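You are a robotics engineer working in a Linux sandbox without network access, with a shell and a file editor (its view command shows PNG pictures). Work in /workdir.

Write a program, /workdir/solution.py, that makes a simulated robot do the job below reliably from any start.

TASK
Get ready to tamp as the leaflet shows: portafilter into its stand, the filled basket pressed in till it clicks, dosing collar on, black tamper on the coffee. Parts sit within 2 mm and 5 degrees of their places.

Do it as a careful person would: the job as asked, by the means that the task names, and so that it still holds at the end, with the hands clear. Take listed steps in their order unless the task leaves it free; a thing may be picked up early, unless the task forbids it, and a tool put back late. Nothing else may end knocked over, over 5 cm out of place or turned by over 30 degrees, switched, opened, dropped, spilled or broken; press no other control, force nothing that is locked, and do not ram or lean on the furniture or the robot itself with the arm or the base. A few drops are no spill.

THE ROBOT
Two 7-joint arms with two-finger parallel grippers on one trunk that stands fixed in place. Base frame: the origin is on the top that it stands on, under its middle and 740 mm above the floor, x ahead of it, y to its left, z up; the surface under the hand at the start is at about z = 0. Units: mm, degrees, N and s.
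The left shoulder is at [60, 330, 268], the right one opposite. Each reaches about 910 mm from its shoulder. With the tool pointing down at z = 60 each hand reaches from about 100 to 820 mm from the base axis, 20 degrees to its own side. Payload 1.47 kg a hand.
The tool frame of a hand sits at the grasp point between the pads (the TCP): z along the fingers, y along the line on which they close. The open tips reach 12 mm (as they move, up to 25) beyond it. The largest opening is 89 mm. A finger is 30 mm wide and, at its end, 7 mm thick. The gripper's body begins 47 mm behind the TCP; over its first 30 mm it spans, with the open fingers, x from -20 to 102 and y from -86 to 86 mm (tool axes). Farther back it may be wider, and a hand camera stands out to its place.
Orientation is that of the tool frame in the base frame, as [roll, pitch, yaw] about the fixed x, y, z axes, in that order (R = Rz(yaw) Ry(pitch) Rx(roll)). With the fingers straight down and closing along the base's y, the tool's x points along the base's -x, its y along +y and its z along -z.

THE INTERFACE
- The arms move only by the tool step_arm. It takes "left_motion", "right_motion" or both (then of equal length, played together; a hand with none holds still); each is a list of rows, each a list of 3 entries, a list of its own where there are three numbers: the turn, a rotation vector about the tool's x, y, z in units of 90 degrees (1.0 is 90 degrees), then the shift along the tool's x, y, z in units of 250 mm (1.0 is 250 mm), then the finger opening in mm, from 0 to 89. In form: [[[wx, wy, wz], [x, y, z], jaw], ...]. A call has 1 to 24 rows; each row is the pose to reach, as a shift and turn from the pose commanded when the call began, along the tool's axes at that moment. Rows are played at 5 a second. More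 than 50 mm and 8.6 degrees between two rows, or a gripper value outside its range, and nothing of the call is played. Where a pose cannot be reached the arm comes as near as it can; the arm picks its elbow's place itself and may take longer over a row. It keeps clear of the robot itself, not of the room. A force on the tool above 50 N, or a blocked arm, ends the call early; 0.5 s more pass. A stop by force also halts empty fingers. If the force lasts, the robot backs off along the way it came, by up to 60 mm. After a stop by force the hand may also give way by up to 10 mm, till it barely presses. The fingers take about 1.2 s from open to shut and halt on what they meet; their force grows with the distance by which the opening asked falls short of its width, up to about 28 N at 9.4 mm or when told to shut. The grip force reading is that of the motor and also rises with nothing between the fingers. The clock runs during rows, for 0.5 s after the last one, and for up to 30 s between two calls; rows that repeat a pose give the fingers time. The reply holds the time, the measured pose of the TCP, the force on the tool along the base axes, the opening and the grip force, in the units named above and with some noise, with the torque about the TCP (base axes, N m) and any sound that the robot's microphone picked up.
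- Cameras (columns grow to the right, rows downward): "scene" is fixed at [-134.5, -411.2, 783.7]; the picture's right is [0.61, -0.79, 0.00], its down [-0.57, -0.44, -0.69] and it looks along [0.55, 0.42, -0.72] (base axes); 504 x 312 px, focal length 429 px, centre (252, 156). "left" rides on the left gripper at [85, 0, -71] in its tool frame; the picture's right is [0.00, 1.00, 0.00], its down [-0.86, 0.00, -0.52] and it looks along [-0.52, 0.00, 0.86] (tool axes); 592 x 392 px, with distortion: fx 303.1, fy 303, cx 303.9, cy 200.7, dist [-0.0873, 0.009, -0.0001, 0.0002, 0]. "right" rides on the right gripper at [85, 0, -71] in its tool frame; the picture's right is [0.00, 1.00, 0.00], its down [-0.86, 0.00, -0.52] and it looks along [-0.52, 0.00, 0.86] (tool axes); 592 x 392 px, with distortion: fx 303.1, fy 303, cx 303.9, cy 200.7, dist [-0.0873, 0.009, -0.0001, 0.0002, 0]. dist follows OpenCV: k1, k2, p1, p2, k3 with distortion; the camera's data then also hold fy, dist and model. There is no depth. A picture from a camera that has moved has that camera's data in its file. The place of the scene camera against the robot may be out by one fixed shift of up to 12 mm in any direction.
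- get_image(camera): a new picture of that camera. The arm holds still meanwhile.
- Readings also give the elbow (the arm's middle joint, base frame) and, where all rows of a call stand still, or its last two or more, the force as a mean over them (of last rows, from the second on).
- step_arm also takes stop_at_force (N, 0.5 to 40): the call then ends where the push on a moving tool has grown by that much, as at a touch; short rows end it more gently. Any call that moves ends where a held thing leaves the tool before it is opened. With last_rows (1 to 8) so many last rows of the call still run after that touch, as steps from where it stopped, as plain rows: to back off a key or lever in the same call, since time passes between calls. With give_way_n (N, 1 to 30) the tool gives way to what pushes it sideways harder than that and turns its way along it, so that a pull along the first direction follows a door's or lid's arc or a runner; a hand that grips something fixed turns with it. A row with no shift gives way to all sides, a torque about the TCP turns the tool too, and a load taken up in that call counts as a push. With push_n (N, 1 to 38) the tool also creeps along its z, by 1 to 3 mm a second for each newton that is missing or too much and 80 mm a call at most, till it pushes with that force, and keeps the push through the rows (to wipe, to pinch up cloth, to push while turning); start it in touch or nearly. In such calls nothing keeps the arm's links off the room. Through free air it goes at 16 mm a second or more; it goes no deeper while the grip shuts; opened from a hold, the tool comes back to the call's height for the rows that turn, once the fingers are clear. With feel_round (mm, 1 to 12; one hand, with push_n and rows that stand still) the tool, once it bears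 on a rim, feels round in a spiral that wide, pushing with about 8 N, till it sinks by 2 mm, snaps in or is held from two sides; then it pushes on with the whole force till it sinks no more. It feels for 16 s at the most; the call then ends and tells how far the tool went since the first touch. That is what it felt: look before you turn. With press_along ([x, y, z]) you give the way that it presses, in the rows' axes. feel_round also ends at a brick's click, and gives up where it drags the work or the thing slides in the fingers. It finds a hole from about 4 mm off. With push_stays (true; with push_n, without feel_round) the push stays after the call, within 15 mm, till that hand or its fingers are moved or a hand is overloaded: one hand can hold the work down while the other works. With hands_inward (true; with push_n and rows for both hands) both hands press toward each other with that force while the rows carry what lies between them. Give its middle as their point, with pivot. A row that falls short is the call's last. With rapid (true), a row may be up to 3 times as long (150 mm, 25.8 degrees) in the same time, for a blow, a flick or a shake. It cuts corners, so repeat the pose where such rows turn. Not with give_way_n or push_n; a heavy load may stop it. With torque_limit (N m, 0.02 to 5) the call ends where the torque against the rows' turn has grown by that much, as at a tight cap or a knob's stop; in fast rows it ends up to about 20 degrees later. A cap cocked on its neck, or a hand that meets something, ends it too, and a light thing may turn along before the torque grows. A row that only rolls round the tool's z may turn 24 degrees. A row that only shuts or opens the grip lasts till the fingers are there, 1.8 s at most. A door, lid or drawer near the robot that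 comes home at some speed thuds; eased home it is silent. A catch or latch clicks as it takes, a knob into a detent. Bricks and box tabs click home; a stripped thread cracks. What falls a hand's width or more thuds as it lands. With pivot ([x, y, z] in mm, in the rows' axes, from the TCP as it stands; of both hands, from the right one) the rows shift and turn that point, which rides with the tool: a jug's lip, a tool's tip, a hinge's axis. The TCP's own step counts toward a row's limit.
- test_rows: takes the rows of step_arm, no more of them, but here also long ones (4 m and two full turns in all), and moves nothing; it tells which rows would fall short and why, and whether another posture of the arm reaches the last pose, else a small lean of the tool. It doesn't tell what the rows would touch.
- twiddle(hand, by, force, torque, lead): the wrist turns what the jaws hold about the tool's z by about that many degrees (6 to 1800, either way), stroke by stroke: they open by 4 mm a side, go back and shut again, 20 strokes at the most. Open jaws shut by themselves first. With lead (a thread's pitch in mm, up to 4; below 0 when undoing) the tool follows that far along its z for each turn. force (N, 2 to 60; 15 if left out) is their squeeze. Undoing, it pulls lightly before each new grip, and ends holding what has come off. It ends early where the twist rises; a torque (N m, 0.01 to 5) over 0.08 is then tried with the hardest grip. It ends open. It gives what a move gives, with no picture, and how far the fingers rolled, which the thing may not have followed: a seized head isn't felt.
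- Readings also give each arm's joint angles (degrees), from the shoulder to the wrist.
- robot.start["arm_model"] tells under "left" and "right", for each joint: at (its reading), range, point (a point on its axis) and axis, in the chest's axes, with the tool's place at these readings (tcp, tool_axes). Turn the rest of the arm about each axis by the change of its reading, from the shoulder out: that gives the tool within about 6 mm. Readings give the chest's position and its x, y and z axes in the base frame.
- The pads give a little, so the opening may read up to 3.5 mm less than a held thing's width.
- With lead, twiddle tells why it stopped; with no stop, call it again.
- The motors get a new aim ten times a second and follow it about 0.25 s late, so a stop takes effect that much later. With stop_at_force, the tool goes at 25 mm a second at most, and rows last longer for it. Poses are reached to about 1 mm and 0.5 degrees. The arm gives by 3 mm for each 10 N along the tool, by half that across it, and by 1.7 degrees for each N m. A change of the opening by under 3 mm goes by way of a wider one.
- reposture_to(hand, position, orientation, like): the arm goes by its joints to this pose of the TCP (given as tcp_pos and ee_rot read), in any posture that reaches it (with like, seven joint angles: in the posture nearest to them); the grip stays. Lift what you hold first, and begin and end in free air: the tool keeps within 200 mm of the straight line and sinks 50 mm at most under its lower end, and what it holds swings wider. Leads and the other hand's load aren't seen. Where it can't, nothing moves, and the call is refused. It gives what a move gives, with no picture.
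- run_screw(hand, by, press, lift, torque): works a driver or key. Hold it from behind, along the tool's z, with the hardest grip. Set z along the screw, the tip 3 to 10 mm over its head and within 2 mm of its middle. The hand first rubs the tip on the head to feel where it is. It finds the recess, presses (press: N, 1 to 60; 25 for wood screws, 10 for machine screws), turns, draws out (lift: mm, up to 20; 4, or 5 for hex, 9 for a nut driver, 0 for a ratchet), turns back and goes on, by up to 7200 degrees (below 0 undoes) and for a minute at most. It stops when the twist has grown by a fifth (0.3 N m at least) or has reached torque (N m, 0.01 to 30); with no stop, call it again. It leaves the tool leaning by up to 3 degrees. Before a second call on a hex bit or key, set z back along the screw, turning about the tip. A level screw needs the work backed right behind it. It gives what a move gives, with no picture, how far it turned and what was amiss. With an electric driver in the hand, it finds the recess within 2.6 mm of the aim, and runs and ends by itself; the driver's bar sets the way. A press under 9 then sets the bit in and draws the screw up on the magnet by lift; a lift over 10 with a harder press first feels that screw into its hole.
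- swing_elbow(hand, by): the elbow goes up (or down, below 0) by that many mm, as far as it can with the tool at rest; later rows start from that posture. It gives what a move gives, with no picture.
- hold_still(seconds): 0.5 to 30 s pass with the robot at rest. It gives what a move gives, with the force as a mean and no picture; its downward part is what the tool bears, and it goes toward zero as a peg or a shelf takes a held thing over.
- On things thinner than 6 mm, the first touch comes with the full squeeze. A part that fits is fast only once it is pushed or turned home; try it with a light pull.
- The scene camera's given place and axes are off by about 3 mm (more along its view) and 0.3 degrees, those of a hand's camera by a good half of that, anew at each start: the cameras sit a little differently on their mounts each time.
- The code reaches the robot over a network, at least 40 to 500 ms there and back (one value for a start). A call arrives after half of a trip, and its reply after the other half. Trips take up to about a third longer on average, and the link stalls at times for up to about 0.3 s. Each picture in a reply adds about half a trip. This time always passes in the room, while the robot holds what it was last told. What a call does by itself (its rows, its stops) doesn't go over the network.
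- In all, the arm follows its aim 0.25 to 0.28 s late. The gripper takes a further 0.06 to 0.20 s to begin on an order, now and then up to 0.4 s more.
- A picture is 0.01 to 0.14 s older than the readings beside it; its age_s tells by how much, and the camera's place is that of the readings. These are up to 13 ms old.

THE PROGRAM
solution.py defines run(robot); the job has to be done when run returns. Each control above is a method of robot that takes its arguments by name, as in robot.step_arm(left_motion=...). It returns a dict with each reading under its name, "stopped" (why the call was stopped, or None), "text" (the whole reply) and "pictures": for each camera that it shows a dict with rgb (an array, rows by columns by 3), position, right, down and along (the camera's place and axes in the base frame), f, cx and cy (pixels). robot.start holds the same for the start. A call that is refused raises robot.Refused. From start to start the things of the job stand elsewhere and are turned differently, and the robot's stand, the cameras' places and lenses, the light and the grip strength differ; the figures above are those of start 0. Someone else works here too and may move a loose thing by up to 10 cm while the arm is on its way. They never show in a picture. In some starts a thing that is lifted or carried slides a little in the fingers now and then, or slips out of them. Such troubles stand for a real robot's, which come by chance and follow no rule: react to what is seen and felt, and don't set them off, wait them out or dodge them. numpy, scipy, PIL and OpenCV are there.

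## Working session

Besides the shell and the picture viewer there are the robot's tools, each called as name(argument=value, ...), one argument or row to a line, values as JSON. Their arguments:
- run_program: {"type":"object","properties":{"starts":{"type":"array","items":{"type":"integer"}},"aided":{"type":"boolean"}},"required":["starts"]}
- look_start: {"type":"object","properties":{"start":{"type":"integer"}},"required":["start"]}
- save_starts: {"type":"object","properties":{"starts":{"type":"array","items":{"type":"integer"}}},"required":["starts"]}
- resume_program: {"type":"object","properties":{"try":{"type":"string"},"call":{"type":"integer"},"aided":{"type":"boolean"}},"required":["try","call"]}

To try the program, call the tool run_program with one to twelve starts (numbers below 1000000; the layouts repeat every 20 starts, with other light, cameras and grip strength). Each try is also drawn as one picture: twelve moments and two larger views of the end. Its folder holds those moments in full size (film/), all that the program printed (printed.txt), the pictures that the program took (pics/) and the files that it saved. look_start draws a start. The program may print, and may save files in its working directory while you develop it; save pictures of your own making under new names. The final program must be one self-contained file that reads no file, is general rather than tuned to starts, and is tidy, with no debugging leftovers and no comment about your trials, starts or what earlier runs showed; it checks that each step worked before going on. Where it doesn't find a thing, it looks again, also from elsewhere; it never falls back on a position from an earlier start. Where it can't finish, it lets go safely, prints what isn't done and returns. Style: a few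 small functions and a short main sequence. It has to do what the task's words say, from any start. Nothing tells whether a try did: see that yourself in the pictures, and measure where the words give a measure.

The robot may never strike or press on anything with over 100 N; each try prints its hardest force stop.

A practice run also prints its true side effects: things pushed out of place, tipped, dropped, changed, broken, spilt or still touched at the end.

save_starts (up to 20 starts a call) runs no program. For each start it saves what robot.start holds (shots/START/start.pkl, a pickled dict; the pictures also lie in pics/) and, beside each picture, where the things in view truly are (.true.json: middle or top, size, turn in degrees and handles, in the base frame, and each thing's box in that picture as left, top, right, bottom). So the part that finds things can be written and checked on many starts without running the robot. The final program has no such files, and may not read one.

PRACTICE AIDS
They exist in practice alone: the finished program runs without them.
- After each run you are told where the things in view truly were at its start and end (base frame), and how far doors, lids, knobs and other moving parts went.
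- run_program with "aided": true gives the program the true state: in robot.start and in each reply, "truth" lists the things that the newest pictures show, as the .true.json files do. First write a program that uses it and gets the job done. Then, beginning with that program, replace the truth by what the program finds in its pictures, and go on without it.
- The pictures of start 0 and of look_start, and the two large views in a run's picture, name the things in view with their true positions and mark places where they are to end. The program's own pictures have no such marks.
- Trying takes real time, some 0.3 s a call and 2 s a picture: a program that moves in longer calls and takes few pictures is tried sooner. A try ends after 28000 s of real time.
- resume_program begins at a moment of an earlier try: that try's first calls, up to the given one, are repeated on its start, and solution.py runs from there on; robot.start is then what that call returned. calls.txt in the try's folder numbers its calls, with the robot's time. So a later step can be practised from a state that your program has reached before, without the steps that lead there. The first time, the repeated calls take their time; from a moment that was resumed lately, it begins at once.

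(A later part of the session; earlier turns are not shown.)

```bash
cd /workdir; ls; ls dev runs; wc -l main.py; cat main.py
```

```text
dev
main.py
pics
runs
shots
solution.py
start0
dev:
base.py
build.sh
cam.py
col.py
e1.py
exp_head.py
hooks.py
lg.sh
m2.py
meas.py
mont.py
rec.py
t_search.py

runs:
002_start0
003_start0
004_start0
005_start0
006_start0
007_start16
008_start0
008_start1
008_start10
008_start11
008_start2
008_start3
008_start4
008_start5
008_start6
008_start7
008_start8
008_start9
009_start12
009_start13
009_start14
009_start15
009_start16
009_start17
009_start18
009_start19
010_start0
011_start1
011_start16
011_start2
011_start3
011_start4
011_start5
011_start7
011_start8
012_start2
013_start2
014_start10
014_start11
014_start12
014_start13
014_start14
014_start2
014_start4
014_start6
014_start8
014_start9
761 main.py
"""Gets ready to tamp: portafilter into its stand, filled basket, dosing collar, tamper.

Parts are found in the hand cameras' pictures, by colour first and then by their outlines.
Each part is measured again in the hand and is set down by touch. Lengths are in mm, angles
in degrees, and a pose is a 4 x 4 matrix. A part's origin is the middle of its foot.
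"""
from dataclasses import dataclass
from itertools import product
from typing import Callable

import cv2
import numpy as np
from numpy.linalg import inv, norm
from scipy.interpolate import PchipInterpolator
from scipy.ndimage import grey_dilation
from scipy.optimize import least_squares
from scipy.spatial.transform import Rotation


class Setback(Exception):
    """A step did not work; it may be tried again."""


class Lost(Setback):
    """A thing is not where it was thought to be."""


# ---------------------------------------------------------------- geometry

def shift(x=0.0, y=0.0, z=0.0):
    pose = np.eye(4)
    pose[:3, 3] = x, y, z
    return pose


def turn(x=0.0, y=0.0, z=0.0):
    pose = np.eye(4)
    pose[:3, :3] = Rotation.from_rotvec([x, y, z], degrees=True).as_matrix()
    return pose


def placed(pose, points):
    return np.asarray(points, float) @ pose[:3, :3].T + pose[:3, 3]


def turn_of(pose):
    return Rotation.from_matrix(pose[:3, :3]).as_rotvec(degrees=True)


def apart(pose, other):
    """The distance between two poses, and the angle."""
    change = inv(pose) @ other
    return norm(change[:3, 3]), norm(turn_of(change))


def heading(vector):
    return np.degrees(np.arctan2(vector[1], vector[0]))


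def tilt(pose):
    return np.degrees(np.arccos(np.clip(pose[2, 2], -1, 1)))


def wrapped(angle):
    return (angle + 180) % 360 - 180


def hanging(yaw, lean=0.0):
    """The tool pointing down with its camera on the side `yaw`; a lean lifts the camera."""
    return turn(z=yaw) @ turn(x=180) @ turn(y=lean)


def ring(radius, z, middle=0.0, half=180.0):
    angles = np.radians(middle + np.linspace(-half, half, int(half / 3) + 1))
    return np.c_[radius * np.cos(angles), radius * np.sin(angles), np.full(len(angles), z)]


def line(start, end, pitch=4.0):
    return np.linspace(start, end, int(norm(np.subtract(end, start)) / pitch) + 2)


def lattice(xs, ys, zs):
    return np.array(list(product(xs, ys, zs)), float)


def flanks(profile, eye):
    """The two silhouettes, seen from `eye`, of a body turned about z from (radius, z) pairs."""
    radius, z = np.array(profile, float).T
    shape = PchipInterpolator(z, radius)
    z = np.linspace(z[0], z[-1], 600)
    cosine = (shape(z) + shape(z, 1) * (eye[2] - z)) / max(norm(eye[:2]), 1.0)
    angle = np.arccos(np.where(abs(cosine) < 1, cosine, np.nan))
    side = np.c_[shape(z) * np.cos(angle), shape(z) * np.sin(angle), z]
    length = np.nancumsum(norm(np.diff(side, axis=0), axis=1))
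    keep = (np.diff(length // 2, prepend=-1) > 0) | np.isnan(angle[1:])
    return [placed(turn(z=heading(eye)), side[1:][keep] * [1, sign, 1]) for sign in (1, -1)]


# ---------------------------------------------------------------- the parts

def stand_outline(eye):
    corners = np.array([[-150.5, -55, 0], [54.7, -55, 0], [54.7, 55, 0], [-150.5, 55, 0]])
    curves = [ring(43.7, 52.6, half=135), ring(38.3, 52.7, half=135)]
    for a, b in zip(corners, np.roll(corners, -1, axis=0)):
        faces_eye = np.cross(b - a, eye - a)[2] < 0
        curves.append(line(a, b, 6.0) + [0, 0, 0 if faces_eye else 11.5])
    return curves


def portafilter_outline(eye):
    handle = shift(z=13.5) @ turn(y=-90)
    sides = flanks([(10.3, 57), (11.4, 75), (12.4, 95), (12.4, 157)], placed(inv(handle), eye))
    neck = flanks([(6.6, 39), (6.6, 54)], placed(inv(handle), eye))
    return [ring(34.4, 26), ring(31.85, 26), ring(31.2, 0, heading(-eye), 70),
            *(placed(handle, side) for side in sides + neck)]


def basket_outline(eye):
    return [ring(34.4, 23.8), ring(29.2, 23.9), ring(30, 5, heading(eye), 45)]


def collar_outline(eye):
    return [ring(36.4, 28), ring(33.4, 28), ring(38.3, 1.2, heading(eye), 70),
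            ring(29.8, 6.5, heading(-eye), 70)]


def tamper_outline(eye):
    knob = [(12.3, 17), (11.4, 37), (13.8, 52), (19.9, 65), (20.2, 70), (20.2, 79), (19, 81.7),
            (14, 85.8), (8, 88)]
    curves = [ring(28.6, 5.5, heading(eye), 130), ring(28.6, 0, heading(eye), 60),
              ring(12.3, 17, heading(eye), 80), *flanks(knob, eye)]
    for points in curves:
        sight = points - eye
        from_knob = norm(np.cross(sight, eye - [0, 0, 73]), axis=1) / norm(sight, axis=1)
        points[(from_knob < 20) & (points[:, 2] < 60)] = np.nan
    return curves


@dataclass(eq=False)
class Part:
    name: str
    outline: Callable      # the edges that show from an eye in the part's frame
    marks: list            # (colour, points at one height that have it)
    posts: list            # (x, radius, top) of upright cylinders that cover it
    round: bool = True
    grip: tuple = (0, 0, 0)    # the point between the pads
    depth: float = 0.0     # how far that point lies beyond the TCP
    width: float = 0.0     # the opening that it is held with
    opening: float = 89.0  # the opening that goes round it
    rim: float = 0.0       # the height of the rim that takes the next part
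    seat: float = 0.0      # the height of its foot over the foot of the part below
    catch: float = 3.0     # stopped higher than this above its seat, it stands on an edge


STAND = Part(
    'tamping stand', stand_outline, round=False, rim=52.6,
    marks=[('black', lattice([-142, -120, -85, -62], [-45, -28, 28, 45], [11])),
           ('thing', lattice([-25, 0, 25, 47], [-47, -20, 20, 47], [11])),
           ('ground', np.r_[lattice(range(-140, 50, 30), [-68, 68], [4]),
                            lattice([-164, 68], [-40, 0, 40], [4])])],
    posts=[(0, 46, 53), (-105, 24, 56), (0, 72, 12), (-50, 60, 12), (-100, 72, 12)])
PORTAFILTER = Part(
    'portafilter', portafilter_outline, round=False,
    marks=[('black', lattice(range(-152, -60, 10), [-5, 5], [14])),
           ('ground', np.r_[lattice(range(-152, -60, 15), [-22, 22], [10]),
                            lattice([-176, -12, 0, 12], [-6, 6], [10])]),
           ('edge', ring(33, 26))],
    posts=[(0, 42, 26), *((x, 15, 26) for x in range(-150, -40, 20))],
    grip=(-72, 0, 13.5), depth=14.5, width=24, opening=50, rim=26, seat=40, catch=5)
BASKET = Part(
    'filled basket', basket_outline,
    marks=[('brown', np.r_[ring(8, 17), ring(20, 17)]), ('pale', ring(38, 24))],
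    posts=[(0, 35, 24)], grip=(0, 0, 23), depth=12.5, width=68, rim=24, seat=4, catch=11)
EMPTY_BASKET = Part(
    'empty basket', basket_outline,
    marks=[('grey', np.r_[ring(8, 8), ring(20, 8)]), ('edge', ring(32, 24)),
           ('ground', ring(48, 10))],
    posts=[(0, 35, 24)])
COLLAR = Part(
    'dosing collar', collar_outline,
    marks=[('red', ring(34.5, 18)), ('ground', np.r_[ring(12, 10), ring(50, 10)])],
    posts=[(0, 39, 28)], grip=(0, 0, 23), depth=13.5, width=71, rim=28, seat=17)
TAMPER = Part(
    'tamper', tamper_outline,
    marks=[('black', np.r_[ring(6, 76), ring(15, 76)]), ('pale', ring(28, 76)),
           ('ground', ring(48, 4))],
    posts=[(0, 29, 14), (0, 24, 88)], grip=(0, 0, 73), depth=11, width=40, opening=66,
    rim=88, seat=-5, catch=7)
STACK = [STAND, PORTAFILTER, BASKET, COLLAR, TAMPER]


# ---------------------------------------------------------------- seeing

CELL = 4.0
TABLE = np.stack(np.meshgrid(np.arange(20, 580, CELL), np.arange(-600, 600, CELL), [4.0],
                             indexing='ij'), -1)[:, :, 0]
ACROSS = np.arange(-32, 32.1, 0.5)    # pixels searched across each edge
GOOD_FIT = 0.36                       # the share of an outline that must lie on edges


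def ramp(values, zero, one):
    return np.clip((values - zero) / (one - zero), 0, 1)


class View:
    """A hand camera's picture, with colours relative to those of the table."""

    def __init__(self, picture, origin, table_colour):
        self.picture, self.origin = picture, origin
        self.axes = np.array([picture['right'], picture['down'], picture['along']])
        rgb = cv2.GaussianBlur(picture['rgb'].astype(np.float32), (0, 0), 0.8) + 2
        rgb = rgb / table_colour.astype(np.float32)
        self.slopes = [cv2.Sobel(rgb, -1, *order) / 8 for order in ((1, 0), (0, 1))]
        self.clear = np.ones(rgb.shape[:2], np.float32)
        light, redness = rgb.mean(2), rgb[..., 0] / rgb[..., 1]
        pale, red = ramp(light, 0.44, 0.58), ramp(redness, 1.45, 1.8)
        warm, grey = ramp(redness, 1.1, 1.25), ramp(abs(redness - 0.945), 0.04, 0.02)
        ground = pale * (1 - grey) * (1 - warm)
        self.colours = {
            'pale': pale, 'red': cv2.dilate(red, np.ones((2, 2))),
            'black': (1 - pale) * (1 - warm), 'brown': (1 - pale) * warm * (1 - red),
            'grey': pale * grey, 'ground': ground, 'thing': 1 - ground,
            'edge': cv2.dilate(ramp(norm(np.dstack(self.slopes), axis=2), 0.03, 0.12),
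                               np.ones((3, 3)))}

    def pixels(self, points):
        ray = (points - self.origin) @ self.axes.T
        flat = ray[..., :2] / np.maximum(ray[..., 2:], 1.0)
        k1, k2 = self.picture['dist'][:2]
        square = np.minimum((flat ** 2).sum(-1, keepdims=True), 2.5)
        flat = flat * (1 + k1 * square + k2 * square ** 2)
        lens = self.picture
        return flat * [lens['f'], lens['fy']] + [lens['cx'], lens['cy']]

    @staticmethod
    def sample(image, pixels):
        return cv2.remap(image, pixels.astype(np.float32), None, cv2.INTER_LINEAR)

    def hide(self, points):
        """Leaves out of all searches what lies behind the hull of these points."""
        cv2.fillConvexPoly(self.clear, cv2.convexHull(self.pixels(points).astype(np.int32)), 0)

    def edges_near(self, segments):
        """For each segment, the edges along its normal: their strengths, and that normal."""
        ends = self.pixels(segments)
        along = ends[:, 1] - ends[:, 0]
        along /= norm(along, axis=1, keepdims=True) + 1e-9
        normal = along[:, ::-1] * [1, -1]
        path = ends.mean(1)[:, None] + ACROSS[:, None] * normal[:, None]
        slope = np.stack([self.sample(image, path) for image in self.slopes], -1)
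        across, aslant = (norm(np.einsum('nscd,nd->nsc', slope, way), axis=2)
                          for way in (normal, along))
        peak = (across >= np.roll(across, 1, 1)) & (across > np.roll(across, -1, 1))
        contrast = np.maximum(across - aslant - 0.005, 0) * peak * self.sample(self.clear, path)
        return contrast / (contrast + 0.02), normal


def evidence(view, outline, pose_of, step):
    """The edges near an outline, and how far each change of its pose moves it toward them."""
    curves = outline(placed(inv(pose_of(step)), view.origin))
    segments = np.concatenate([np.stack([c[:-1], c[1:]], 1) for c in curves])
    segments = segments[np.isfinite(segments).all((1, 2))]
    strength, normal = view.edges_near(placed(pose_of(step), segments))
    here, *moved = (view.pixels(placed(pose_of(step + change), segments.mean(1)))
                    for change in np.r_[np.zeros((1, 6)), 0.1 * np.eye(6)])
    rates = np.stack([10 * ((there - here) * normal).sum(1) for there in moved], 1)
    seen = view.sample(view.clear, here[None])[0] > 0.99
    return strength[seen], rates[seen], seen


def fit(views, outline, guess, spread, pivot=(0, 0, 0)):
    """The pose near `guess` that lays an outline on edges, and the share of it that does.

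    `spread` is the doubt about x, y, z and the turns about them. The search samples poses,
    keeps the best ones and narrows in on them while it sharpens the edges.
    """
    centre, spread = placed(guess, pivot), np.array(spread, float) + 1e-3

    def pose_of(step):
        return shift(*centre + step[:3]) @ turn(*step[3:]) @ shift(*-centre) @ guess

    random = np.random.default_rng(0)
    step, doubt = np.zeros(6), np.diag(spread ** 2)
    for blur in (3.0, 2.0, 1.4, 1.0, 0.8, 0.8):
        found = [evidence(view, outline, pose_of, step) for view in views]
        strength, rates, seen = (np.concatenate(each) for each in zip(*found))
        if seen.mean() < 0.3:
            return guess, 0.0
        bell = -0.5 * (ACROSS[None, abs(ACROSS) <= 3 * blur] / blur) ** 2
        reward = np.exp(grey_dilation(np.log(strength + 1e-6), structure=bell))
        start, rows = step, np.arange(len(reward))
        for _ in range(3):
            steps = random.multivariate_normal(step, doubt, 1500)
            columns = np.rint(2 * ((steps - start) @ rates.T - ACROSS[0])).astype(int)
            support = reward[rows, np.clip(columns, 0, len(ACROSS) - 1)].mean(1)
            best = np.argsort(0.004 * ((steps / spread) ** 2).sum(1) - support)[:75]
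            doubt = (steps[best] - step).T @ (steps[best] - step) / len(best) + 0.05 * doubt
            step = steps[best].mean(0)
    return pose_of(step), support[best].mean() * min(1.0, seen.mean() / 0.6)


def measure(views, part, guess, lateral=3.0, height=3.0, slant=4.0):
    spread = [lateral, lateral, height, slant, slant, 0 if part.round else 0.7 * lateral]
    return fit(views, part.outline, guess, spread, part.grip if part.width else (-45, 0, 20))


def likely_poses(view, part):
    """The few places on the table whose colours match the part best, with their scores."""
    yaws = [0] if part.round else range(0, 360, 6)
    scores, reach = np.zeros((len(yaws), *TABLE.shape[:2])), 46
    for colour, points in part.marks:
        pixels = view.pixels(TABLE + [0, 0, points[0, 2]])
        clear = view.sample(view.clear, pixels)
        plan = clear * view.sample(view.colours[colour], pixels) + 0.3 * (1 - clear)
        for score, yaw in zip(scores, yaws):
            kernel = np.zeros((2 * reach + 1, 2 * reach + 1), np.float32)
            cells = np.rint(placed(turn(z=yaw), points)[:, :2] / CELL).astype(int) + reach
            np.add.at(kernel, tuple(cells.T), 1 / len(points) / len(part.marks))
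            score += cv2.filter2D(plan, -1, kernel, borderType=cv2.BORDER_CONSTANT)
    for _ in range(3):
        k, i, j = np.unravel_index(scores.argmax(), scores.shape)
        if scores[k, i, j] < 0.6:
< truncated lines 395-480 >
... high = self.model['range'].T + [[8], [-8]]
        guess = np.clip([-self.sign * direction, -10, swivel, 120, 0, 60, roll], low + 1, high - 1)
        best = least_squares(miss, guess, bounds=(low, high), max_nfev=40)
        return best.x.tolist() if norm(best.fun[:6]) < 2 else None

    def travel(self, pose):
        """Goes by the joints, through free air."""
        angles = Rotation.from_matrix(pose[:3, :3]).as_euler('xyz', degrees=True).tolist()
        for joints in filter(None, (self.posture(pose, swivel) for swivel in (0, -30, 30, -60, 60))):
            try:
                self.note(self.robot.reposture_to(
                    hand=self.side, position=pose[:3, 3].tolist(), orientation=angles, like=joints))
            except self.robot.Refused:
                continue
            self.told = pose
            if apart(self.pose, pose)[0] < 6:
                return
        raise Setback(f'the {self.side} arm cannot get there')

    def rows(self, pose, pace):
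        """One call's rows toward a pose, `pace` mm apart, and the pose that they lead to."""
        change = inv(self.told) @ pose
        way, angle = change[:3, 3], turn_of(change)
        count = int(1 + max(norm(way) / pace, norm(angle) / 4))
        shares = np.arange(1, min(count, 24) + 1) / count
        rows = [[(k * angle / 90).tolist(), (k * way / 250).tolist(), self.jaw] for k in shares]
        return ({f'{self.side}_motion': rows},
                self.told @ shift(*shares[-1] * way) @ turn(*shares[-1] * angle))

    def reaches(self, pose):
        return 'every row is in reach' in self.robot.test_rows(**self.rows(pose, 20)[0])['text']

    def glide(self, pose, touch=None, pace=15.0):
        """Goes in a straight line; returns whether a push (of `touch` N) stopped it."""
        guard = {'stop_at_force': touch} if touch else {}
        for _ in range(5):
            motion, end = self.rows(pose, pace)
            stopped = self.note(self.robot.step_arm(**motion, **guard))['stopped']
            if stopped or apart(self.pose, end)[0] > 6:
                way = end[:3, 3] - self.told[:3, 3]
                share = (self.pose - self.told)[:3, 3] @ way / (way @ way + 1e-9)
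                end = shift(*self.told[:3, 3] + share * way - self.pose[:3, 3]) @ self.pose
                end = end if apart(self.pose, end)[0] < 2 else self.pose
            self.told = end
            if stopped and 'force' in stopped:
                return True
            if np.allclose(end, pose):
                break
        return False

    def rise(self, height):
        self.glide(shift(z=height) @ self.told)

    def set_jaw(self, opening):
        self.jaw = float(opening)
        self.glide(self.told)

    def picture(self):
        self.note(self.robot.hold_still(seconds=0.5))
        return self.robot.get_image(camera=self.side)['pictures'][self.side]

    def look(self):
        view = View(self.picture(), placed(self.pose, self.mount), self.table_colour)
        for hull in finger_hulls(self.width):
            view.hide(placed(self.pose, hull))
        return view

    def calibrate(self):
        """Takes the table's colour, and the camera's place from where the open fingers show."""
        picture = self.picture()
        self.table_colour = np.median(picture['rgb'][:220, 100:500].reshape(-1, 3), axis=0)
        view = View(picture, placed(self.pose, self.mount), self.table_colour)
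        fingers, support = fit([view], open_finger_outline, self.pose, [2, 2, 2, 0, 0, 0])
        if support > GOOD_FIT:
            self.mount = self.mount - (inv(self.pose) @ fingers)[:3, 3]

    def go_to_post(self, x, y, z, yaw, lean):
        """Goes to a pose that is given for the left arm and mirrored for the right one."""
        self.travel(shift(x, self.sign * y, z) @ hanging(self.sign * yaw, lean))

    def park(self):
        self.go_to_post(330, 480, 340, 90, 15)


# ---------------------------------------------------------------- finding and choosing

LOOKOUTS = [(310, 230, 380, 90, 15), (260, 130, 350, 60, 15), (390, 300, 350, 120, 15),
            (300, 380, 380, 90, 28)]
FIXED_POSTS = [(60, 330, 50, 300), (60, -330, 50, 300), (60, 330, 66, 14), (60, -330, 66, 14),
               (0, 0, 55, 300), (0, 0, 5000, 8)]


def survey(arms, scene, part, first):
    """Looks over the table with the free hands till all that this step needs is found."""
    free, step = [arm for arm in arms if arm.load is None], STACK.index(part)
    needed = [STAND, part] if free == arms else [STAND]
    for lookout in LOOKOUTS[first:] + LOOKOUTS[:first]:
        views = []
        for arm in free:
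            arm.go_to_post(*lookout)
            views.append(arm.look())
            arm.park()
        found = {each: search(views, each) for each in [EMPTY_BASKET, *needed, *STACK[step + 1:]]}
        found = {each: pose for each, pose in found.items() if pose is not None}
        for each in STACK[1:step] if STAND in found else []:
            scene[each] = found[STAND] @ shift(z=scene[each][2, 3] - found[STAND][2, 3])
        scene.update(found)
        needed = [each for each in needed if each not in found]
        if not needed:
            return
    raise Lost(f'the {needed[0].name} is nowhere to be seen')


def hand_points(opening):
    inner, tip = opening / 2, tip_reach(opening)
    finger = np.r_[lattice([-15, 0, 15], [inner + 7], [tip, tip - 18]),
                   lattice([-18, 18], [inner + 24], [tip - 36]),
                   lattice([-20, 20], [inner + 42], [-47])]
    camera = lattice([40, 70, 102], [-48, -24, 0, 24, 48], [-47, -77])
    return np.r_[finger, finger * [1, -1, 1], camera]


def awkwardness(arm, tool, part, scene):
    """The cost of a tool pose: nearness to things, a cramped arm and a lean all count."""
    posts = np.array(FIXED_POSTS + [
        (*placed(pose, [x, 0, top])[:2], radius, pose[2, 3] + top)
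        for other, pose in scene.items() if other is not part for x, radius, top in other.posts])
    points = placed(tool, hand_points(part.opening))
    gaps = np.maximum(norm(points[:, None, :2] - posts[:, :2], axis=2) - posts[:, 2],
                      points[:, None, 2] - posts[:, 3]).min(0)
    leaflet = (max(440, tool[0, 3] + 25) + 0.5 * points[:, 2] - points[:, 0]).min()
    _, distance, roll = arm.bearing(tool)
    return ((np.maximum(14 - np.append(gaps, leaflet), 0) ** 2).sum()
            + max(230 - distance, 0) ** 2 + 3 * max(abs(roll) - 130, 0)
            + 3 * tilt(tool @ turn(x=180)) + 0.1 * norm(turn_of(inv(arm.pose) @ tool)))


def choose_grasp(arm, part, scene, failed):
    """The handiest tool pose on the part, in the part's frame; unlike those that failed."""
    yaws, rolls = (range(0, 360, 15), [0]) if part.round else ([0], range(-18, 19, 6))

    def cost(grasp):
        tool = scene[part] @ grasp
        alike = sum(max(0, 30 - norm(turn_of(inv(other) @ tool))) for other in failed)
        return awkwardness(arm, tool, part, scene) + 10 * alike

    return min((shift(*part.grip) @ hanging(yaw, lean) @ turn(x=roll) @ shift(z=-part.depth)
                for yaw, lean, roll in product(yaws, range(-28, 17, 4), rolls)), key=cost)


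# ---------------------------------------------------------------- picking up

def hover_over(arm, part, scene, failed):
    """Brings the hand over the part, wherever it now is; returns the grasp and the view."""
    for _ in range(6):
        grasp = choose_grasp(arm, part, scene, failed)
        expected = scene[part]
        try:
            arm.travel(shift(z=125) @ expected @ grasp)
        except Setback:
            failed.append(expected @ grasp)
            continue
        view = arm.look()
        pose, support = measure([view], part, expected, 4, 4, 7 if part.round else 3)
        scene[part] = pose if support > GOOD_FIT else search([view], part)
        if scene[part] is None:
            scene[part] = expected
            raise Lost(f'the {part.name} is no longer where it was')
        distance, angle = apart(expected, scene[part])
        if distance < 15 and angle < 6:
            if arm.reaches(scene[part] @ grasp):
                return grasp, view
            failed.append(scene[part] @ grasp)
    raise Setback(f'no way to get at the {part.name}')


def check_hold(arm):
    """Measures how the load lies in the hand now; returns the view, with the load hidden."""
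    part = arm.load
    if arm.width < part.width - 12:
        arm.load = None
        raise Lost(f'the {part.name} is not in the hand')
    view = arm.look()
    pose, support = measure([view], part, arm.pose @ arm.in_hand, 2.5, 3, 4)
    if support < GOOD_FIT:
        raise Setback(f'cannot see how the {part.name} lies in the hand')
    arm.in_hand = inv(arm.pose) @ pose
    for x, radius, top in part.posts:
        view.hide(placed(pose @ shift(x), np.r_[ring(radius, 0), ring(radius, top)]))
    return view


def pick(arm, part, scene, failed):
    arm.set_jaw(OPEN)
    grasp, far_view = hover_over(arm, part, scene, failed)
    arm.jaw = part.opening
    if arm.glide(scene[part] @ grasp @ shift(z=-38), touch=5):
        failed.append(scene[part] @ grasp)
        raise Setback(f'something is in the way over the {part.name}')
    near_view = arm.look()
    if measure([near_view], part, scene[part], 2, 2, 2)[1] < GOOD_FIT:
        raise Lost(f'the {part.name} is no longer where it was')
    scene[part], _ = measure([far_view, near_view], part, scene[part], 2, 2, 3)
    tool = scene[part] @ grasp
    if arm.glide(tool, touch=4):
        if apart(arm.pose, tool)[0] > 6:
            failed.append(tool)
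            raise Setback(f'the fingers met something beside the {part.name}')
        arm.rise(3)
    arm.set_jaw(0)
    arm.load, arm.in_hand = part, inv(arm.pose) @ scene[part]
    check_hold(arm)
    arm.rise(15)
    check_hold(arm)
    arm.rise(125 - (arm.pose @ arm.in_hand)[2, 3])


# ---------------------------------------------------------------- setting down

NUDGES = [(0, 0), *(placed(turn(z=angle), [radius, 0, 0])[:2] for radius in (1.1, 2.1)
                    for angle in (0, 120, 240, 60, 180, 300))]


def seat_of(part, scene):
    below = scene[STACK[STACK.index(part) - 1]]
    return shift(*below[:3, 3] + [0, 0, part.seat]) @ turn(z=heading(below[:, 0]))


def aim(arm, part, scene):
    """Looks at the seat past the held part; returns the pose that the part is to get."""
    below, seat = STACK[STACK.index(part) - 1], seat_of(part, scene)
    spin = min((turn(z=yaw) for yaw in (range(0, 360, 15) if part.round else [0])),
               key=lambda spin: awkwardness(arm, seat @ spin @ inv(arm.in_hand), part,
                                            {k: v for k, v in scene.items() if k not in STACK}))
    tool = seat @ spin @ inv(arm.in_hand)
    side = np.sign(tool[1, 1]) * -arm.sign
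    sight = [55, 0, arm.in_hand[2, 3] + 68] if part.round else [20, 160 * side, 165]
    arm.travel(shift(*placed(scene[below], [0, 0, below.rim]) - placed(tool, sight)) @ tool)
    pose, support = measure([check_hold(arm)], below, scene[below], 4, 1, 0)
    if support < GOOD_FIT:
        raise Lost('the stand is no longer where it was')
    scene[below] = pose
    return seat_of(part, scene) @ spin


def lower(arm, part, seat):
    """Lowers the held part into its seat; where it catches on an edge, tries beside it."""
    def tool_for(pose, height):
        return shift(z=height) @ pose @ inv(arm.in_hand)

    def height():
        return (arm.pose @ arm.in_hand)[2, 3] - seat[2, 3]

    entry = STACK[STACK.index(part) - 1].rim - part.seat + 7
    arm.glide(tool_for(seat, entry + 25), touch=6)
    arm.glide(tool_for(seat, entry), touch=6)
    for nudge in NUDGES:
        check_hold(arm)
        arm.glide(tool_for(shift(*nudge) @ seat, entry), touch=6)
        if not arm.glide(tool_for(shift(*nudge) @ seat, -5), touch=2.5, pace=1.2):
            raise Lost(f'nothing bears the {part.name}')
        if height() < part.catch:
            arm.glide(shift(z=-5 - height()) @ arm.told, touch=4, pace=1.2)
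            check_hold(arm)
            if height() < part.catch and tilt(arm.pose @ arm.in_hand) < 5:
                return
        arm.rise(entry - min(0.0, height()) - (arm.told @ arm.in_hand)[2, 3] + seat[2, 3])
    raise Setback(f'the {part.name} does not go home')


def let_go(arm):
    arm.set_jaw(min(OPEN, arm.width + 22))
    arm.load = None
    arm.glide(arm.told @ shift(z=-45))


def inspect(arm, part, scene, seat):
    """Checks that the part, let go, sits in its seat."""
    pose, support = measure([arm.look()], part, seat, 2.5, 3, 3)
    if support < GOOD_FIT:
        raise Lost(f'the {part.name} is not in its place')
    scene[part] = pose
    if apart(pose, seat)[0] > 4.5 or tilt(pose) > 5:
        raise Setback(f'the {part.name} does not sit right')
    scene[part] = shift(*pose[:2, 3], seat[2, 3]) @ turn(z=heading(pose[:, 0]))


def press_till_click(arm, scene):
    """Presses on the basket's rim with both fingertips."""
    opening = 57
    on_rim = (shift(*placed(scene[BASKET], [0, 0, BASKET.rim + tip_reach(opening)]))
              @ hanging(heading(arm.pose[:, 0])))
    arm.jaw = opening
    for force in (4, 8, 14):
        if arm.heard:
            break
        arm.glide(shift(z=15) @ on_rim)
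        arm.glide(shift(z=-6) @ on_rim, touch=force)
    arm.glide(shift(z=30) @ on_rim)
    arm.set_jaw(OPEN)
    if not arm.heard:
        raise Setback('the basket did not click')


def put(arm, part, scene):
    seat = aim(arm, part, scene)
    arm.heard = ''
    lower(arm, part, seat)
    let_go(arm)
    if part is BASKET:
        inspect(arm, part, scene, seat)
        press_till_click(arm, scene)
    inspect(arm, part, scene, seat)


# ---------------------------------------------------------------- the job

def withdraw(arm):
    arm.rise(max(0.0, 230 - arm.pose[2, 3]))
    arm.park()


def install(arms, part, scene):
    """Puts one part in its place, with fresh tries after a setback; returns whether it is there."""
    failed, lost = [], True
    for attempt in range(6):
        arm = next((each for each in arms if each.load), None)
        try:
            if lost:
                survey(arms, scene, part, attempt % len(LOOKOUTS))
            if arm is None:
                arm = arms[0] if scene[part][1, 3] > 0 else arms[1]
                pick(arm, part, scene, failed)
            put(arm, part, scene)
            return True
        except Setback as setback:
            print(f'{part.name}: {setback}')
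            lost = isinstance(setback, Lost)
        finally:
            if arm:
                withdraw(arm)
    return False


def run(robot):
    arms, scene = [Arm(robot, 'left'), Arm(robot, 'right')], {}
    for arm in arms:
        arm.park()
        arm.calibrate()
    for step, part in enumerate(STACK[1:], 1):
        if not install(arms, part, scene):
            print('Not done:', ', '.join(each.name for each in STACK[step:]))
            return
    print('Ready to tamp.')
```

```bash
cd /workdir; cat dev/hooks.py; cat dev/build.sh dev/lg.sh; cat dev/rec.py; cat dev/t_search.py; cat dev/exp_head.py
```

```text
# ======== development harness ========
import pickle as _pk, time as _time, traceback as _tb, sys as _sys
_LOG = open('log.txt', 'w'); _REC = []; _ST = dict(truth=[], n=0, pics=0)
np.set_printoptions(precision=1, suppress=True, linewidth=200)
_NAMES = {'tamping stand': (STAND, 47.7, 28), 'bottomless portafilter': (PORTAFILTER, 65, 13), 'filled coffee basket': (BASKET, 0, 12), 'empty filter basket': (EMPTY_BASKET, 0, 12), 'dosing collar': (COLLAR, 0, 14), 'black tamper': (TAMPER, 0, 44)}
def _log(*a): print(*a, file=_LOG, flush=True)
def _err(part, pose, truth):
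    for t in truth:
        if t['name'] in _NAMES and _NAMES[t['name']][0] is part:
            _, off, h = _NAMES[t['name']]
            return np.r_[placed(pose, [-off, 0, h]) - t['centre'], 0 if part.round else wrapped(heading(pose[:, 0]) - t['yaw'] - 90), tilt(pose) - t['tilt']]
class _Robot:
    def __init__(s, r):
        s._r, s._t = r, _time.time() + 1500; s.start, s.Refused = r.start, r.Refused
    def __getattr__(s, name):
        def call(**kw):
            _ST['n'] += 1
            if _ST['n'] > 900 or _time.time() > s._t: raise SystemExit('GUARD')
            who = [f.name for f in _tb.extract_stack()[:-1] if f.filename == __file__ and f.name not in ('run', '_run', 'install', '<module>')][-4:]
            try: r = getattr(s._r, name)(**kw)
            except s.Refused as e:
                _log(_ST['n'], name, 'REFUSED', str(e)[:150], np.round(kw.get('position', 0)), np.round(kw.get('like', 0))); raise
            if 'truth' in r and name == 'get_image': _ST['truth'] = r['truth']
            side = kw.get('hand') or ('left' if 'left_motion' in kw else 'right' if 'right_motion' in kw else None)
            extra = [l[:160] for l in r['text'].split('\n') if not l.startswith(('stopped in', 'left_', 'right_', 'chest', 'clock', 'truth', 'left joints', 'right joints'))]
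            if name == 'test_rows': _log(_ST['n'], 'test_rows', r['text'][:200])
            elif side: _log(_ST['n'], r['clock'], '.'.join(who), side[0], r[side + '_tcp_pos'], r[side + '_ee_rot'], 'F', r[side + '_force'], 'w', r[side + '_grip_width'], 'J', np.round(r[side + '_joint angles']).astype(int).tolist() if name == 'reposture_to' else '', (r['stopped'] or '')[:70], extra or '')
            elif name == 'hold_still' and extra: _log(_ST['n'], extra)
            return r
        return call
_look0, _measure0, _search0, _cal0 = Arm.look, measure, search, Arm.calibrate
def _look(self):
    v = _look0(self); v.id = len(_REC); v.truth = _ST['truth']
    _REC.append(dict(picture=v.picture, origin=v.origin, white=self.table_colour, pose=self.pose, width=self.width, side=self.side, truth=v.truth, clear=v.clear.astype(np.uint8), who=_sys._getframe(1).f_code.co_name, fits=[], call=_ST['n']))
    return v
def measure(views, part, guess, *a, **k):
    pose, sup = _measure0(views, part, guess, *a, **k); who = _sys._getframe(1).f_code.co_name
    if who not in ('search', '_search0'):
        v = views[-1]; _REC[v.id]['clear'] = v.clear.astype(np.uint8)
        _REC[v.id]['fits'].append(dict(part=part.name, guess=guess, pose=pose, sup=sup, who=who, args=a, views=[x.id for x in views]))
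        _log('   FIT', who, [x.id for x in views], part.name, f'{sup:.2f}', pose[:3, 3], f'tilt {tilt(pose):.1f}', 'moved', np.round(apart(pose, guess), 1), 'ERR', _err(part, pose, v.truth))
    return pose, sup
def search(views, part):
    pose = _search0(views, part); truth = [t for v in views for t in v.truth]
    _log('   SEARCH', [x.id for x in views], part.name, None if pose is None else (pose[:3, 3], 'ERR', _err(part, pose, truth)))
    return pose
def _cal(self):
    _cal0(self); _log('   CAL', self.side, self.mount, self.table_colour)
Arm.look, Arm.calibrate = _look, _cal
_run, _print = run, print
def print(*a, **k):
    _print(*a, **k)
    if 'file' not in k: _print('!!!', *a, file=_LOG, flush=True)
def run(robot):
    try: _run(_Robot(robot))
    finally: _pk.dump(_REC, open('rec.pkl', 'wb'))
#!/bin/sh
cd /workdir; cat main.py dev/hooks.py > solution.py; python3 -c "import solution" && rm -f log.txt
#!/bin/sh
# lg.sh run pattern before after
grep -v -E "survey\.|SEARCH|withdraw\.|CAL" runs/$1/log.txt | sed -e 's/ J  */ /; s/stopped in row \([0-9]*\) ([a-z]* hand): the/STOP\1/; s/force on the tool changed.*muc.\? /touch /; s/\.glide//; s/, /,/g' | grep -m${5:-1} -B${3:-20} -A${4:-0} -E "$2" | cut -c1-170
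import sys,glob,pickle; sys.path.insert(0,'.'); sys.path.insert(0,'dev')
from main import *
from t_search import err,NAMES
np.set_printoptions(precision=1,suppress=True,linewidth=170)
PARTS={p.name:p for p in STACK+[EMPTY_BASKET]}
def load(run): return pickle.load(open(sorted(glob.glob(f'runs/{run}/rec.pkl'))[-1],'rb'))
def view(r,mask=True):
    v=View(r['picture'],r['origin'],r['white'])
    if mask: v.clear=r['clear'].astype(np.float32)
    return v
def true(r,part):
    for t in r['truth']:
        if t['name'] in NAMES and NAMES[t['name']][0] is part: return t
def draw(r,fits=None,scale=1.0,label=''):
    v=view(r); im=(255*(r['picture']['rgb'][...,::-1]/255.)**.8).astype(np.uint8).copy()
    cs,_=cv2.findContours((v.clear<.5).astype(np.uint8),cv2.RETR_LIST,cv2.CHAIN_APPROX_SIMPLE); cv2.drawContours(im,cs,-1,(255,128,0),1)
    for f in (r['fits'] if fits is None else fits):
        for c in PARTS[f['part']].outline(placed(inv(f['pose']),v.origin)):
            c=c[np.isfinite(c).all(1)]
            for u in v.pixels(placed(f['pose'],c))[::2]: cv2.circle(im,tuple(np.round(u*16).astype(int)),12,(0,255,0),-1,cv2.LINE_AA,4)
        label+=f" {f['sup']:.2f}"
    im=cv2.resize(im,None,fx=scale,fy=scale,interpolation=cv2.INTER_AREA); cv2.putText(im,label,(5,18),0,.55,(0,255,255),2); return im
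def sheet(ims,cols,name='pics/a.png'):
    while len(ims)%cols: ims.append(ims[0]*0)
    cv2.imwrite(name,np.vstack([np.hstack(ims[i:i+cols]) for i in range(0,len(ims),cols)]))
if __name__=='__main__':   # rec.py cols scale run:ids ...
    ims=[]
    for a in sys.argv[3:]:
        run,ids=a.split(':'); R=load(run)
        ims+=[draw(R[int(i)],scale=float(sys.argv[2]),label=f'{run[-7:]}:{i}') for i in ids.split(',')]
    sheet(ims,int(sys.argv[1]))
import sys,glob,pickle,time; sys.path.insert(0,'.'); sys.path.insert(0,'dev')
from main import *
np.set_printoptions(precision=1,suppress=True,linewidth=150)
NAMES={'tamping stand':(STAND,47.7,28),'bottomless portafilter':(PORTAFILTER,65,13),'filled coffee basket':(BASKET,0,12),'empty filter basket':(EMPTY_BASKET,0,12),'dosing collar':(COLLAR,0,14),'black tamper':(TAMPER,0,44)}
def err(pose,t):
    part,off,h=NAMES[t['name']]
    c=placed(pose,[-off,0,h]); return np.r_[c-t['centre'],0 if part.round else wrapped(heading(pose[:,0])-t['yaw']-90),tilt(pose)-t['tilt']]
def toolpose(r,side):
    m=shift(*r[side+'_tcp_pos']); m[:3,:3]=Rotation.from_euler('xyz',r[side+'_ee_rot'],degrees=True).as_matrix(); return m
def fing(w): 
    return [np.r_[lattice([-17,17],[s*(w/2-2),s*(w/2+11)],[15]),lattice([-20,20],[s*(w/2-2),s*(w/2+25)],[-22])] for s in (1,-1)]+[np.r_[lattice([-20,22],[s*(w/2-2),s*(w/2+30)],[-15]),lattice([-20,24],[s*(w/2-2),s*110],[-47])] for s in (1,-1)]
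if __name__=='__main__':
  for s in range(20):
    d=pickle.load(open(sorted(glob.glob(f'runs/00[89]_start{s}/survey.pkl'))[-1],'rb'))
    for k in ('L1','R1'):
        pic=d[k]['pic']; v=View(pic,pic['position'],np.median(pic['rgb'][:220,100:500].reshape(-1,3),0))
        T=toolpose(d[k]['reply'],d[k]['side'])
        for f in fing(89): v.hide(placed(T,f))
        out=[]
        for t in d[k]['truth']:
            if t['name'] not in NAMES: continue
            part=NAMES[t['name']][0]
            if part is not STAND and (part is PORTAFILTER)!=(k=='L1'): continue
            c=[]
            for g,cs in likely_poses(v,part):
                p,sup=measure([v],part,shift(z=-4)@g,4,1,0) if part is STAND else measure([v],part,g,4,4,7 if part.round else 2)
                e=err(p,t); c.append(f"{cs:.2f}/{sup:.2f}"+(str(e) if norm(e[:3])<25 else 'X'))
            print(s,k,part.name[:8],' '.join(c))

import pickle as _pk, time as _time
np.set_printoptions(precision=2, suppress=True, linewidth=200)
class Guard:
    def __init__(s, robot, calls=300, seconds=400):
        s._r, s._n, s._t = robot, calls, _time.time() + seconds
        s.start, s.Refused = dict(robot.start), robot.Refused
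        s.start.setdefault('arm_model', MODEL)
    def __getattr__(s, name):
        s._n -= 1
        if s._n < 0 or _time.time() > s._t: raise SystemExit('GUARD')
        return getattr(s._r, name)
def say(arm, r, tag=''):
    arm.note(r); s = arm.side
    print(tag, r['clock'], r[s + '_tcp_pos'], r[s + '_ee_rot'], 'F', r[s + '_force'], 'T', r[s + '_ft_torque'], 'w', r[s + '_grip_width'], (r['stopped'] or '')[:150], [l for l in r['text'].split('\n') if not l.startswith(('stopped in', 'left_', 'right_', 'chest', 'clock', 'truth', 'left joints', 'right joints'))] or '')
def tell(arm, *keys):
    r = arm.robot.get_image(camera=arm.side)
    for t in r.get('truth', []):
        if any(k in t['name'] for k in keys) and 'board' not in t['name']: print('   TRUE', t['name'][:12], t['centre'], t['yaw'], t['tilt'], t['foot_top_z'])
MODEL = {'left': {'at': [39.77, -13.23, -1.73, 109.77, -0.4, 83.46, -141.85], 'range': [[-175.0, 175.0], [-116.0, 118.0], [-175.0, 175.0], [-3.0, 181.0], [-175.0, 175.0], [-95.0, 178.0], [-175.0, 175.0]], 'point': [[60.0, 330.0, 0.0], [60.0, 330.0, 0.0], [8.5, 372.9, 285.3], [48.7, 341.4, 297.3], [323.7, 126.3, 335.2], [323.7, 126.3, 335.2], [383.4, 79.4, 238.2]], 'axis': [[0.0, 0.0, -1.0], [0.6397, 0.7686, 0.0], [0.1759, -0.1464, -0.9735], [0.6168, 0.7871, -0.0069], [-0.7815, 0.6135, 0.114], [0.6175, 0.7866, 0.0], [0.0, 0.0, 1.0]], 'slides': [False, False, False, False, False, False, False], 'tcp': [383.4, 79.4, 88.4], 'tool_axes': [[-1.0, -0.0004, 0.0001], [-0.0004, 1.0, 0.0], [0.0, 0.0, -1.0]]}, 'right': {'at': [70.94, -47.29, -42.22, 132.45, -29.67, 86.73, -138.87], 'range': [[-175.0, 175.0], [-116.0, 118.0], [-175.0, 175.0], [-3.0, 181.0], [-175.0, 175.0], [-95.0, 178.0], [-175.0, 175.0]], 'point': [[60.0, -330.0, 0.0], [60.0, -330.0, 0.0], [-10.3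, -533.5, 198.8], [31.7, -520.1, 227.4], [317.2, -321.3, 275.3], [317.2, -321.3, 275.3], [374.5, -271.3, 178.4]], 'axis': [[0.0, 0.0, 1.0], [-0.9452, 0.3265, 0.0], [-0.2399, -0.6945, 0.6783], [-0.5511, 0.6727, 0.4938], [0.7516, 0.6572, -0.0563], [-0.6582, 0.7528, -0.0005], [0.0009, 0.0001, -1.0]], 'slides': [False, False, False, False, False, False, False], 'tcp': [374.6, -271.3, 28.6], 'tool_axes': [[-1.0, -0.0007, -0.0009], [-0.0007, 1.0, 0.0001], [0.0009, 0.0001, -1.0]]}}
```

```bash
cd /workdir; sed -n 335,445p main.py
```

```text
            else:
                pose, support = measure([view], part, guess, 4, 3, 6 if part.round else 2)
            if support > GOOD_FIT:
                found.append((support + colour_match, pose))
    return max(found, key=lambda entry: entry[0])[1] if found else None


# ---------------------------------------------------------------- the arms

SHOULDER = np.array([60.0, 330.0])
OPEN = 89.0


def tip_reach(opening):
    """How far the fingertips reach beyond the TCP."""
    return np.interp(opening, [0, 20, 35, 58, 68, 89], [24.4, 25.4, 24.7, 21.7, 19.4, 12.4])


def finger_hulls(opening):
    """Point sets in the tool frame whose hulls cover the fingers and their links."""
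    inner, tip = opening / 2, tip_reach(opening)
    finger = np.r_[lattice([-16, 16], [inner - 1, inner + 9], [tip]),
                   lattice([-16, 18], [inner - 1, inner + 20], [tip - 36])]
    links = np.r_[lattice([-18, 20], [inner - 1, inner + 30], [tip - 32]),
                  lattice([-20, 26], [inner - 1, 105], [-50])]
    return [hull * [1, sign, 1] for hull in (finger, links) for sign in (1, -1)]


def open_finger_outline(_eye):
    edges = [([15, 47.5, 10.6], [15, 51, 10.6]), ([11, 44.4, 10.6], [-11, 44.4, 10.6]),
             ([-14.2, 44.4, 8], [-14.2, 44.4, -18]), ([15, 52.1, 9], [15, 52.1, 0])]
    return [line(a, b, 1.0) * [1, sign, 1] for a, b in edges for sign in (1, -1)]


class Arm:
    """One arm with its hand and camera; `load` and `in_hand` tell what it holds, and how."""

    def __init__(self, robot, side):
        self.robot, self.side, self.sign = robot, side, 1 if side == 'left' else -1
        self.model = {k: np.array(v, float) for k, v in robot.start['arm_model'][side].items()}
        self.chest = shift(*robot.start['chest position'])
        self.mount, self.table_colour = np.array([85.0, 0.0, -71.0]), None
        self.jaw, self.load, self.in_hand, self.heard = OPEN, None, None, ''
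        self.note(robot.start)
        self.told = self.pose

    def note(self, reply):
        self.pose = shift(*reply[f'{self.side}_tcp_pos'])
        self.pose[:3, :3] = Rotation.from_euler(
            'xyz', reply[f'{self.side}_ee_rot'], degrees=True).as_matrix()
        self.width = reply[f'{self.side}_grip_width']
        self.heard += ''.join(reply.get('text', '').partition('heard:')[2].splitlines()[:1])
        return reply

    def tool_at(self, joints):
        model, pose = self.model, self.chest
        turns = Rotation.from_rotvec(model['axis'] * (joints - model['at'])[:, None], True)
        for rotation, point in zip(turns.as_matrix(), model['point']):
            pose = pose @ np.r_[np.c_[rotation, point - rotation @ point], [[0, 0, 0, 1]]]
        return pose @ np.r_[np.c_[model['tool_axes'].T, model['tcp']], [[0, 0, 0, 1]]]

    def bearing(self, pose):
        """Direction and distance of the wrist from the shoulder, and the last joint's angle."""
        wrist = placed(pose, [0, 0, -258])[:2] - SHOULDER * [1, self.sign]
        return heading(wrist), norm(wrist), self.sign * wrapped(heading(pose[:, 0]) - heading(wrist))

    def posture(self, pose, swivel):
        """Joint angles for a pose with the elbow swung by about `swivel`, or None."""
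        def miss(joints):
            error = inv(pose) @ self.tool_at(joints)
            return np.r_[error[:3, 3], 5 * turn_of(error), 0.1 * (joints[2] - swivel)]

        direction, _, roll = self.bearing(pose)
        low, high = self.model['range'].T + [[8], [-8]]
        guess = np.clip([-self.sign * direction, -10, swivel, 120, 0, 60, roll], low + 1, high - 1)
        best = least_squares(miss, guess, bounds=(low, high), max_nfev=40)
        return best.x.tolist() if norm(best.fun[:6]) < 2 else None

    def travel(self, pose):
        """Goes by the joints, through free air."""
        angles = Rotation.from_matrix(pose[:3, :3]).as_euler('xyz', degrees=True).tolist()
        for joints in filter(None, (self.posture(pose, swivel) for swivel in (0, -30, 30, -60, 60))):
            try:
                self.note(self.robot.reposture_to(
                    hand=self.side, position=pose[:3, 3].tolist(), orientation=angles, like=joints))
            except self.robot.Refused:
                continue
            self.told = pose
            if apart(self.pose, pose)[0] < 6:
                return
        raise Setback(f'the {self.side} arm cannot get there')

    def rows(self, pose, pace):
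        """One call's rows toward a pose, `pace` mm apart, and the pose that they lead to."""
        change = inv(self.told) @ pose
        way, angle = change[:3, 3], turn_of(change)
        count = int(1 + max(norm(way) / pace, norm(angle) / 4))
        shares = np.arange(1, min(count, 24) + 1) / count
        rows = [[(k * angle / 90).tolist(), (k * way / 250).tolist(), self.jaw] for k in shares]
        return ({f'{self.side}_motion': rows},
                self.told @ shift(*shares[-1] * way) @ turn(*shares[-1] * angle))

    def reaches(self, pose):
        return 'every row is in reach' in self.robot.test_rows(**self.rows(pose, 20)[0])['text']

    def glide(self, pose, touch=None, pace=15.0):
        """Goes in a straight line; returns whether a push (of `touch` N) stopped it."""
        guard = {'stop_at_force': touch} if touch else {}
        for _ in range(5):
            motion, end = self.rows(pose, pace)
            stopped = self.note(self.robot.step_arm(**motion, **guard))['stopped']
```

View /workdir/start0/pics/000_scene.png

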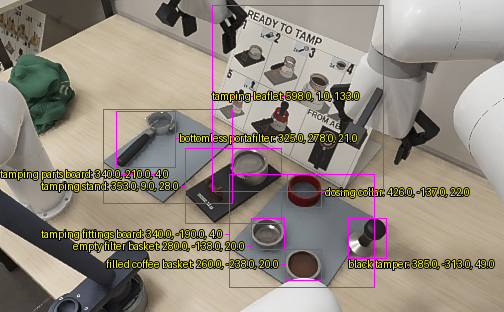

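```bash
cd /workdir; ls runs/014_start13; cat runs/014_start13/printed.txt; grep -c . runs/014_start13/log.txt; grep -h '!!!' runs/014_*/log.txt; ls start0/pics; df -h . | tail -1
```

```text
calls.txt
film
film.png
log.txt
pics
printed.txt
rec.pkl
solution.py
tamper: the tamper does not go home
Ready to tamp.
230
!!! tamper: the tamper is no longer where it was
!!! tamper: the tamper is no longer where it was
!!! tamper: the tamper is no longer where it was
!!! Ready to tamp.
!!! Ready to tamp.
!!! filled basket: the filled basket is not in the hand
!!! Ready to tamp.
!!! tamper: the tamper does not go home
!!! Ready to tamp.
!!! tamper: the tamper is not in the hand
!!! tamper: the tamper is no longer where it was
!!! Ready to tamp.
!!! Ready to tamp.
!!! tamper: the tamper is no longer where it was
!!! tamper: the tamper is no longer where it was
!!! Ready to tamp.
!!! tamper: the tamper is no longer where it was
!!! tamper: the tamper is not in the hand
!!! Ready to tamp.
!!! Ready to tamp.
!!! Ready to tamp.
000_left.json
000_left.png
000_right.json
000_right.png
000_scene.json
000_scene.png
/dev/vda        252G  2.8G   79G   4% /
```

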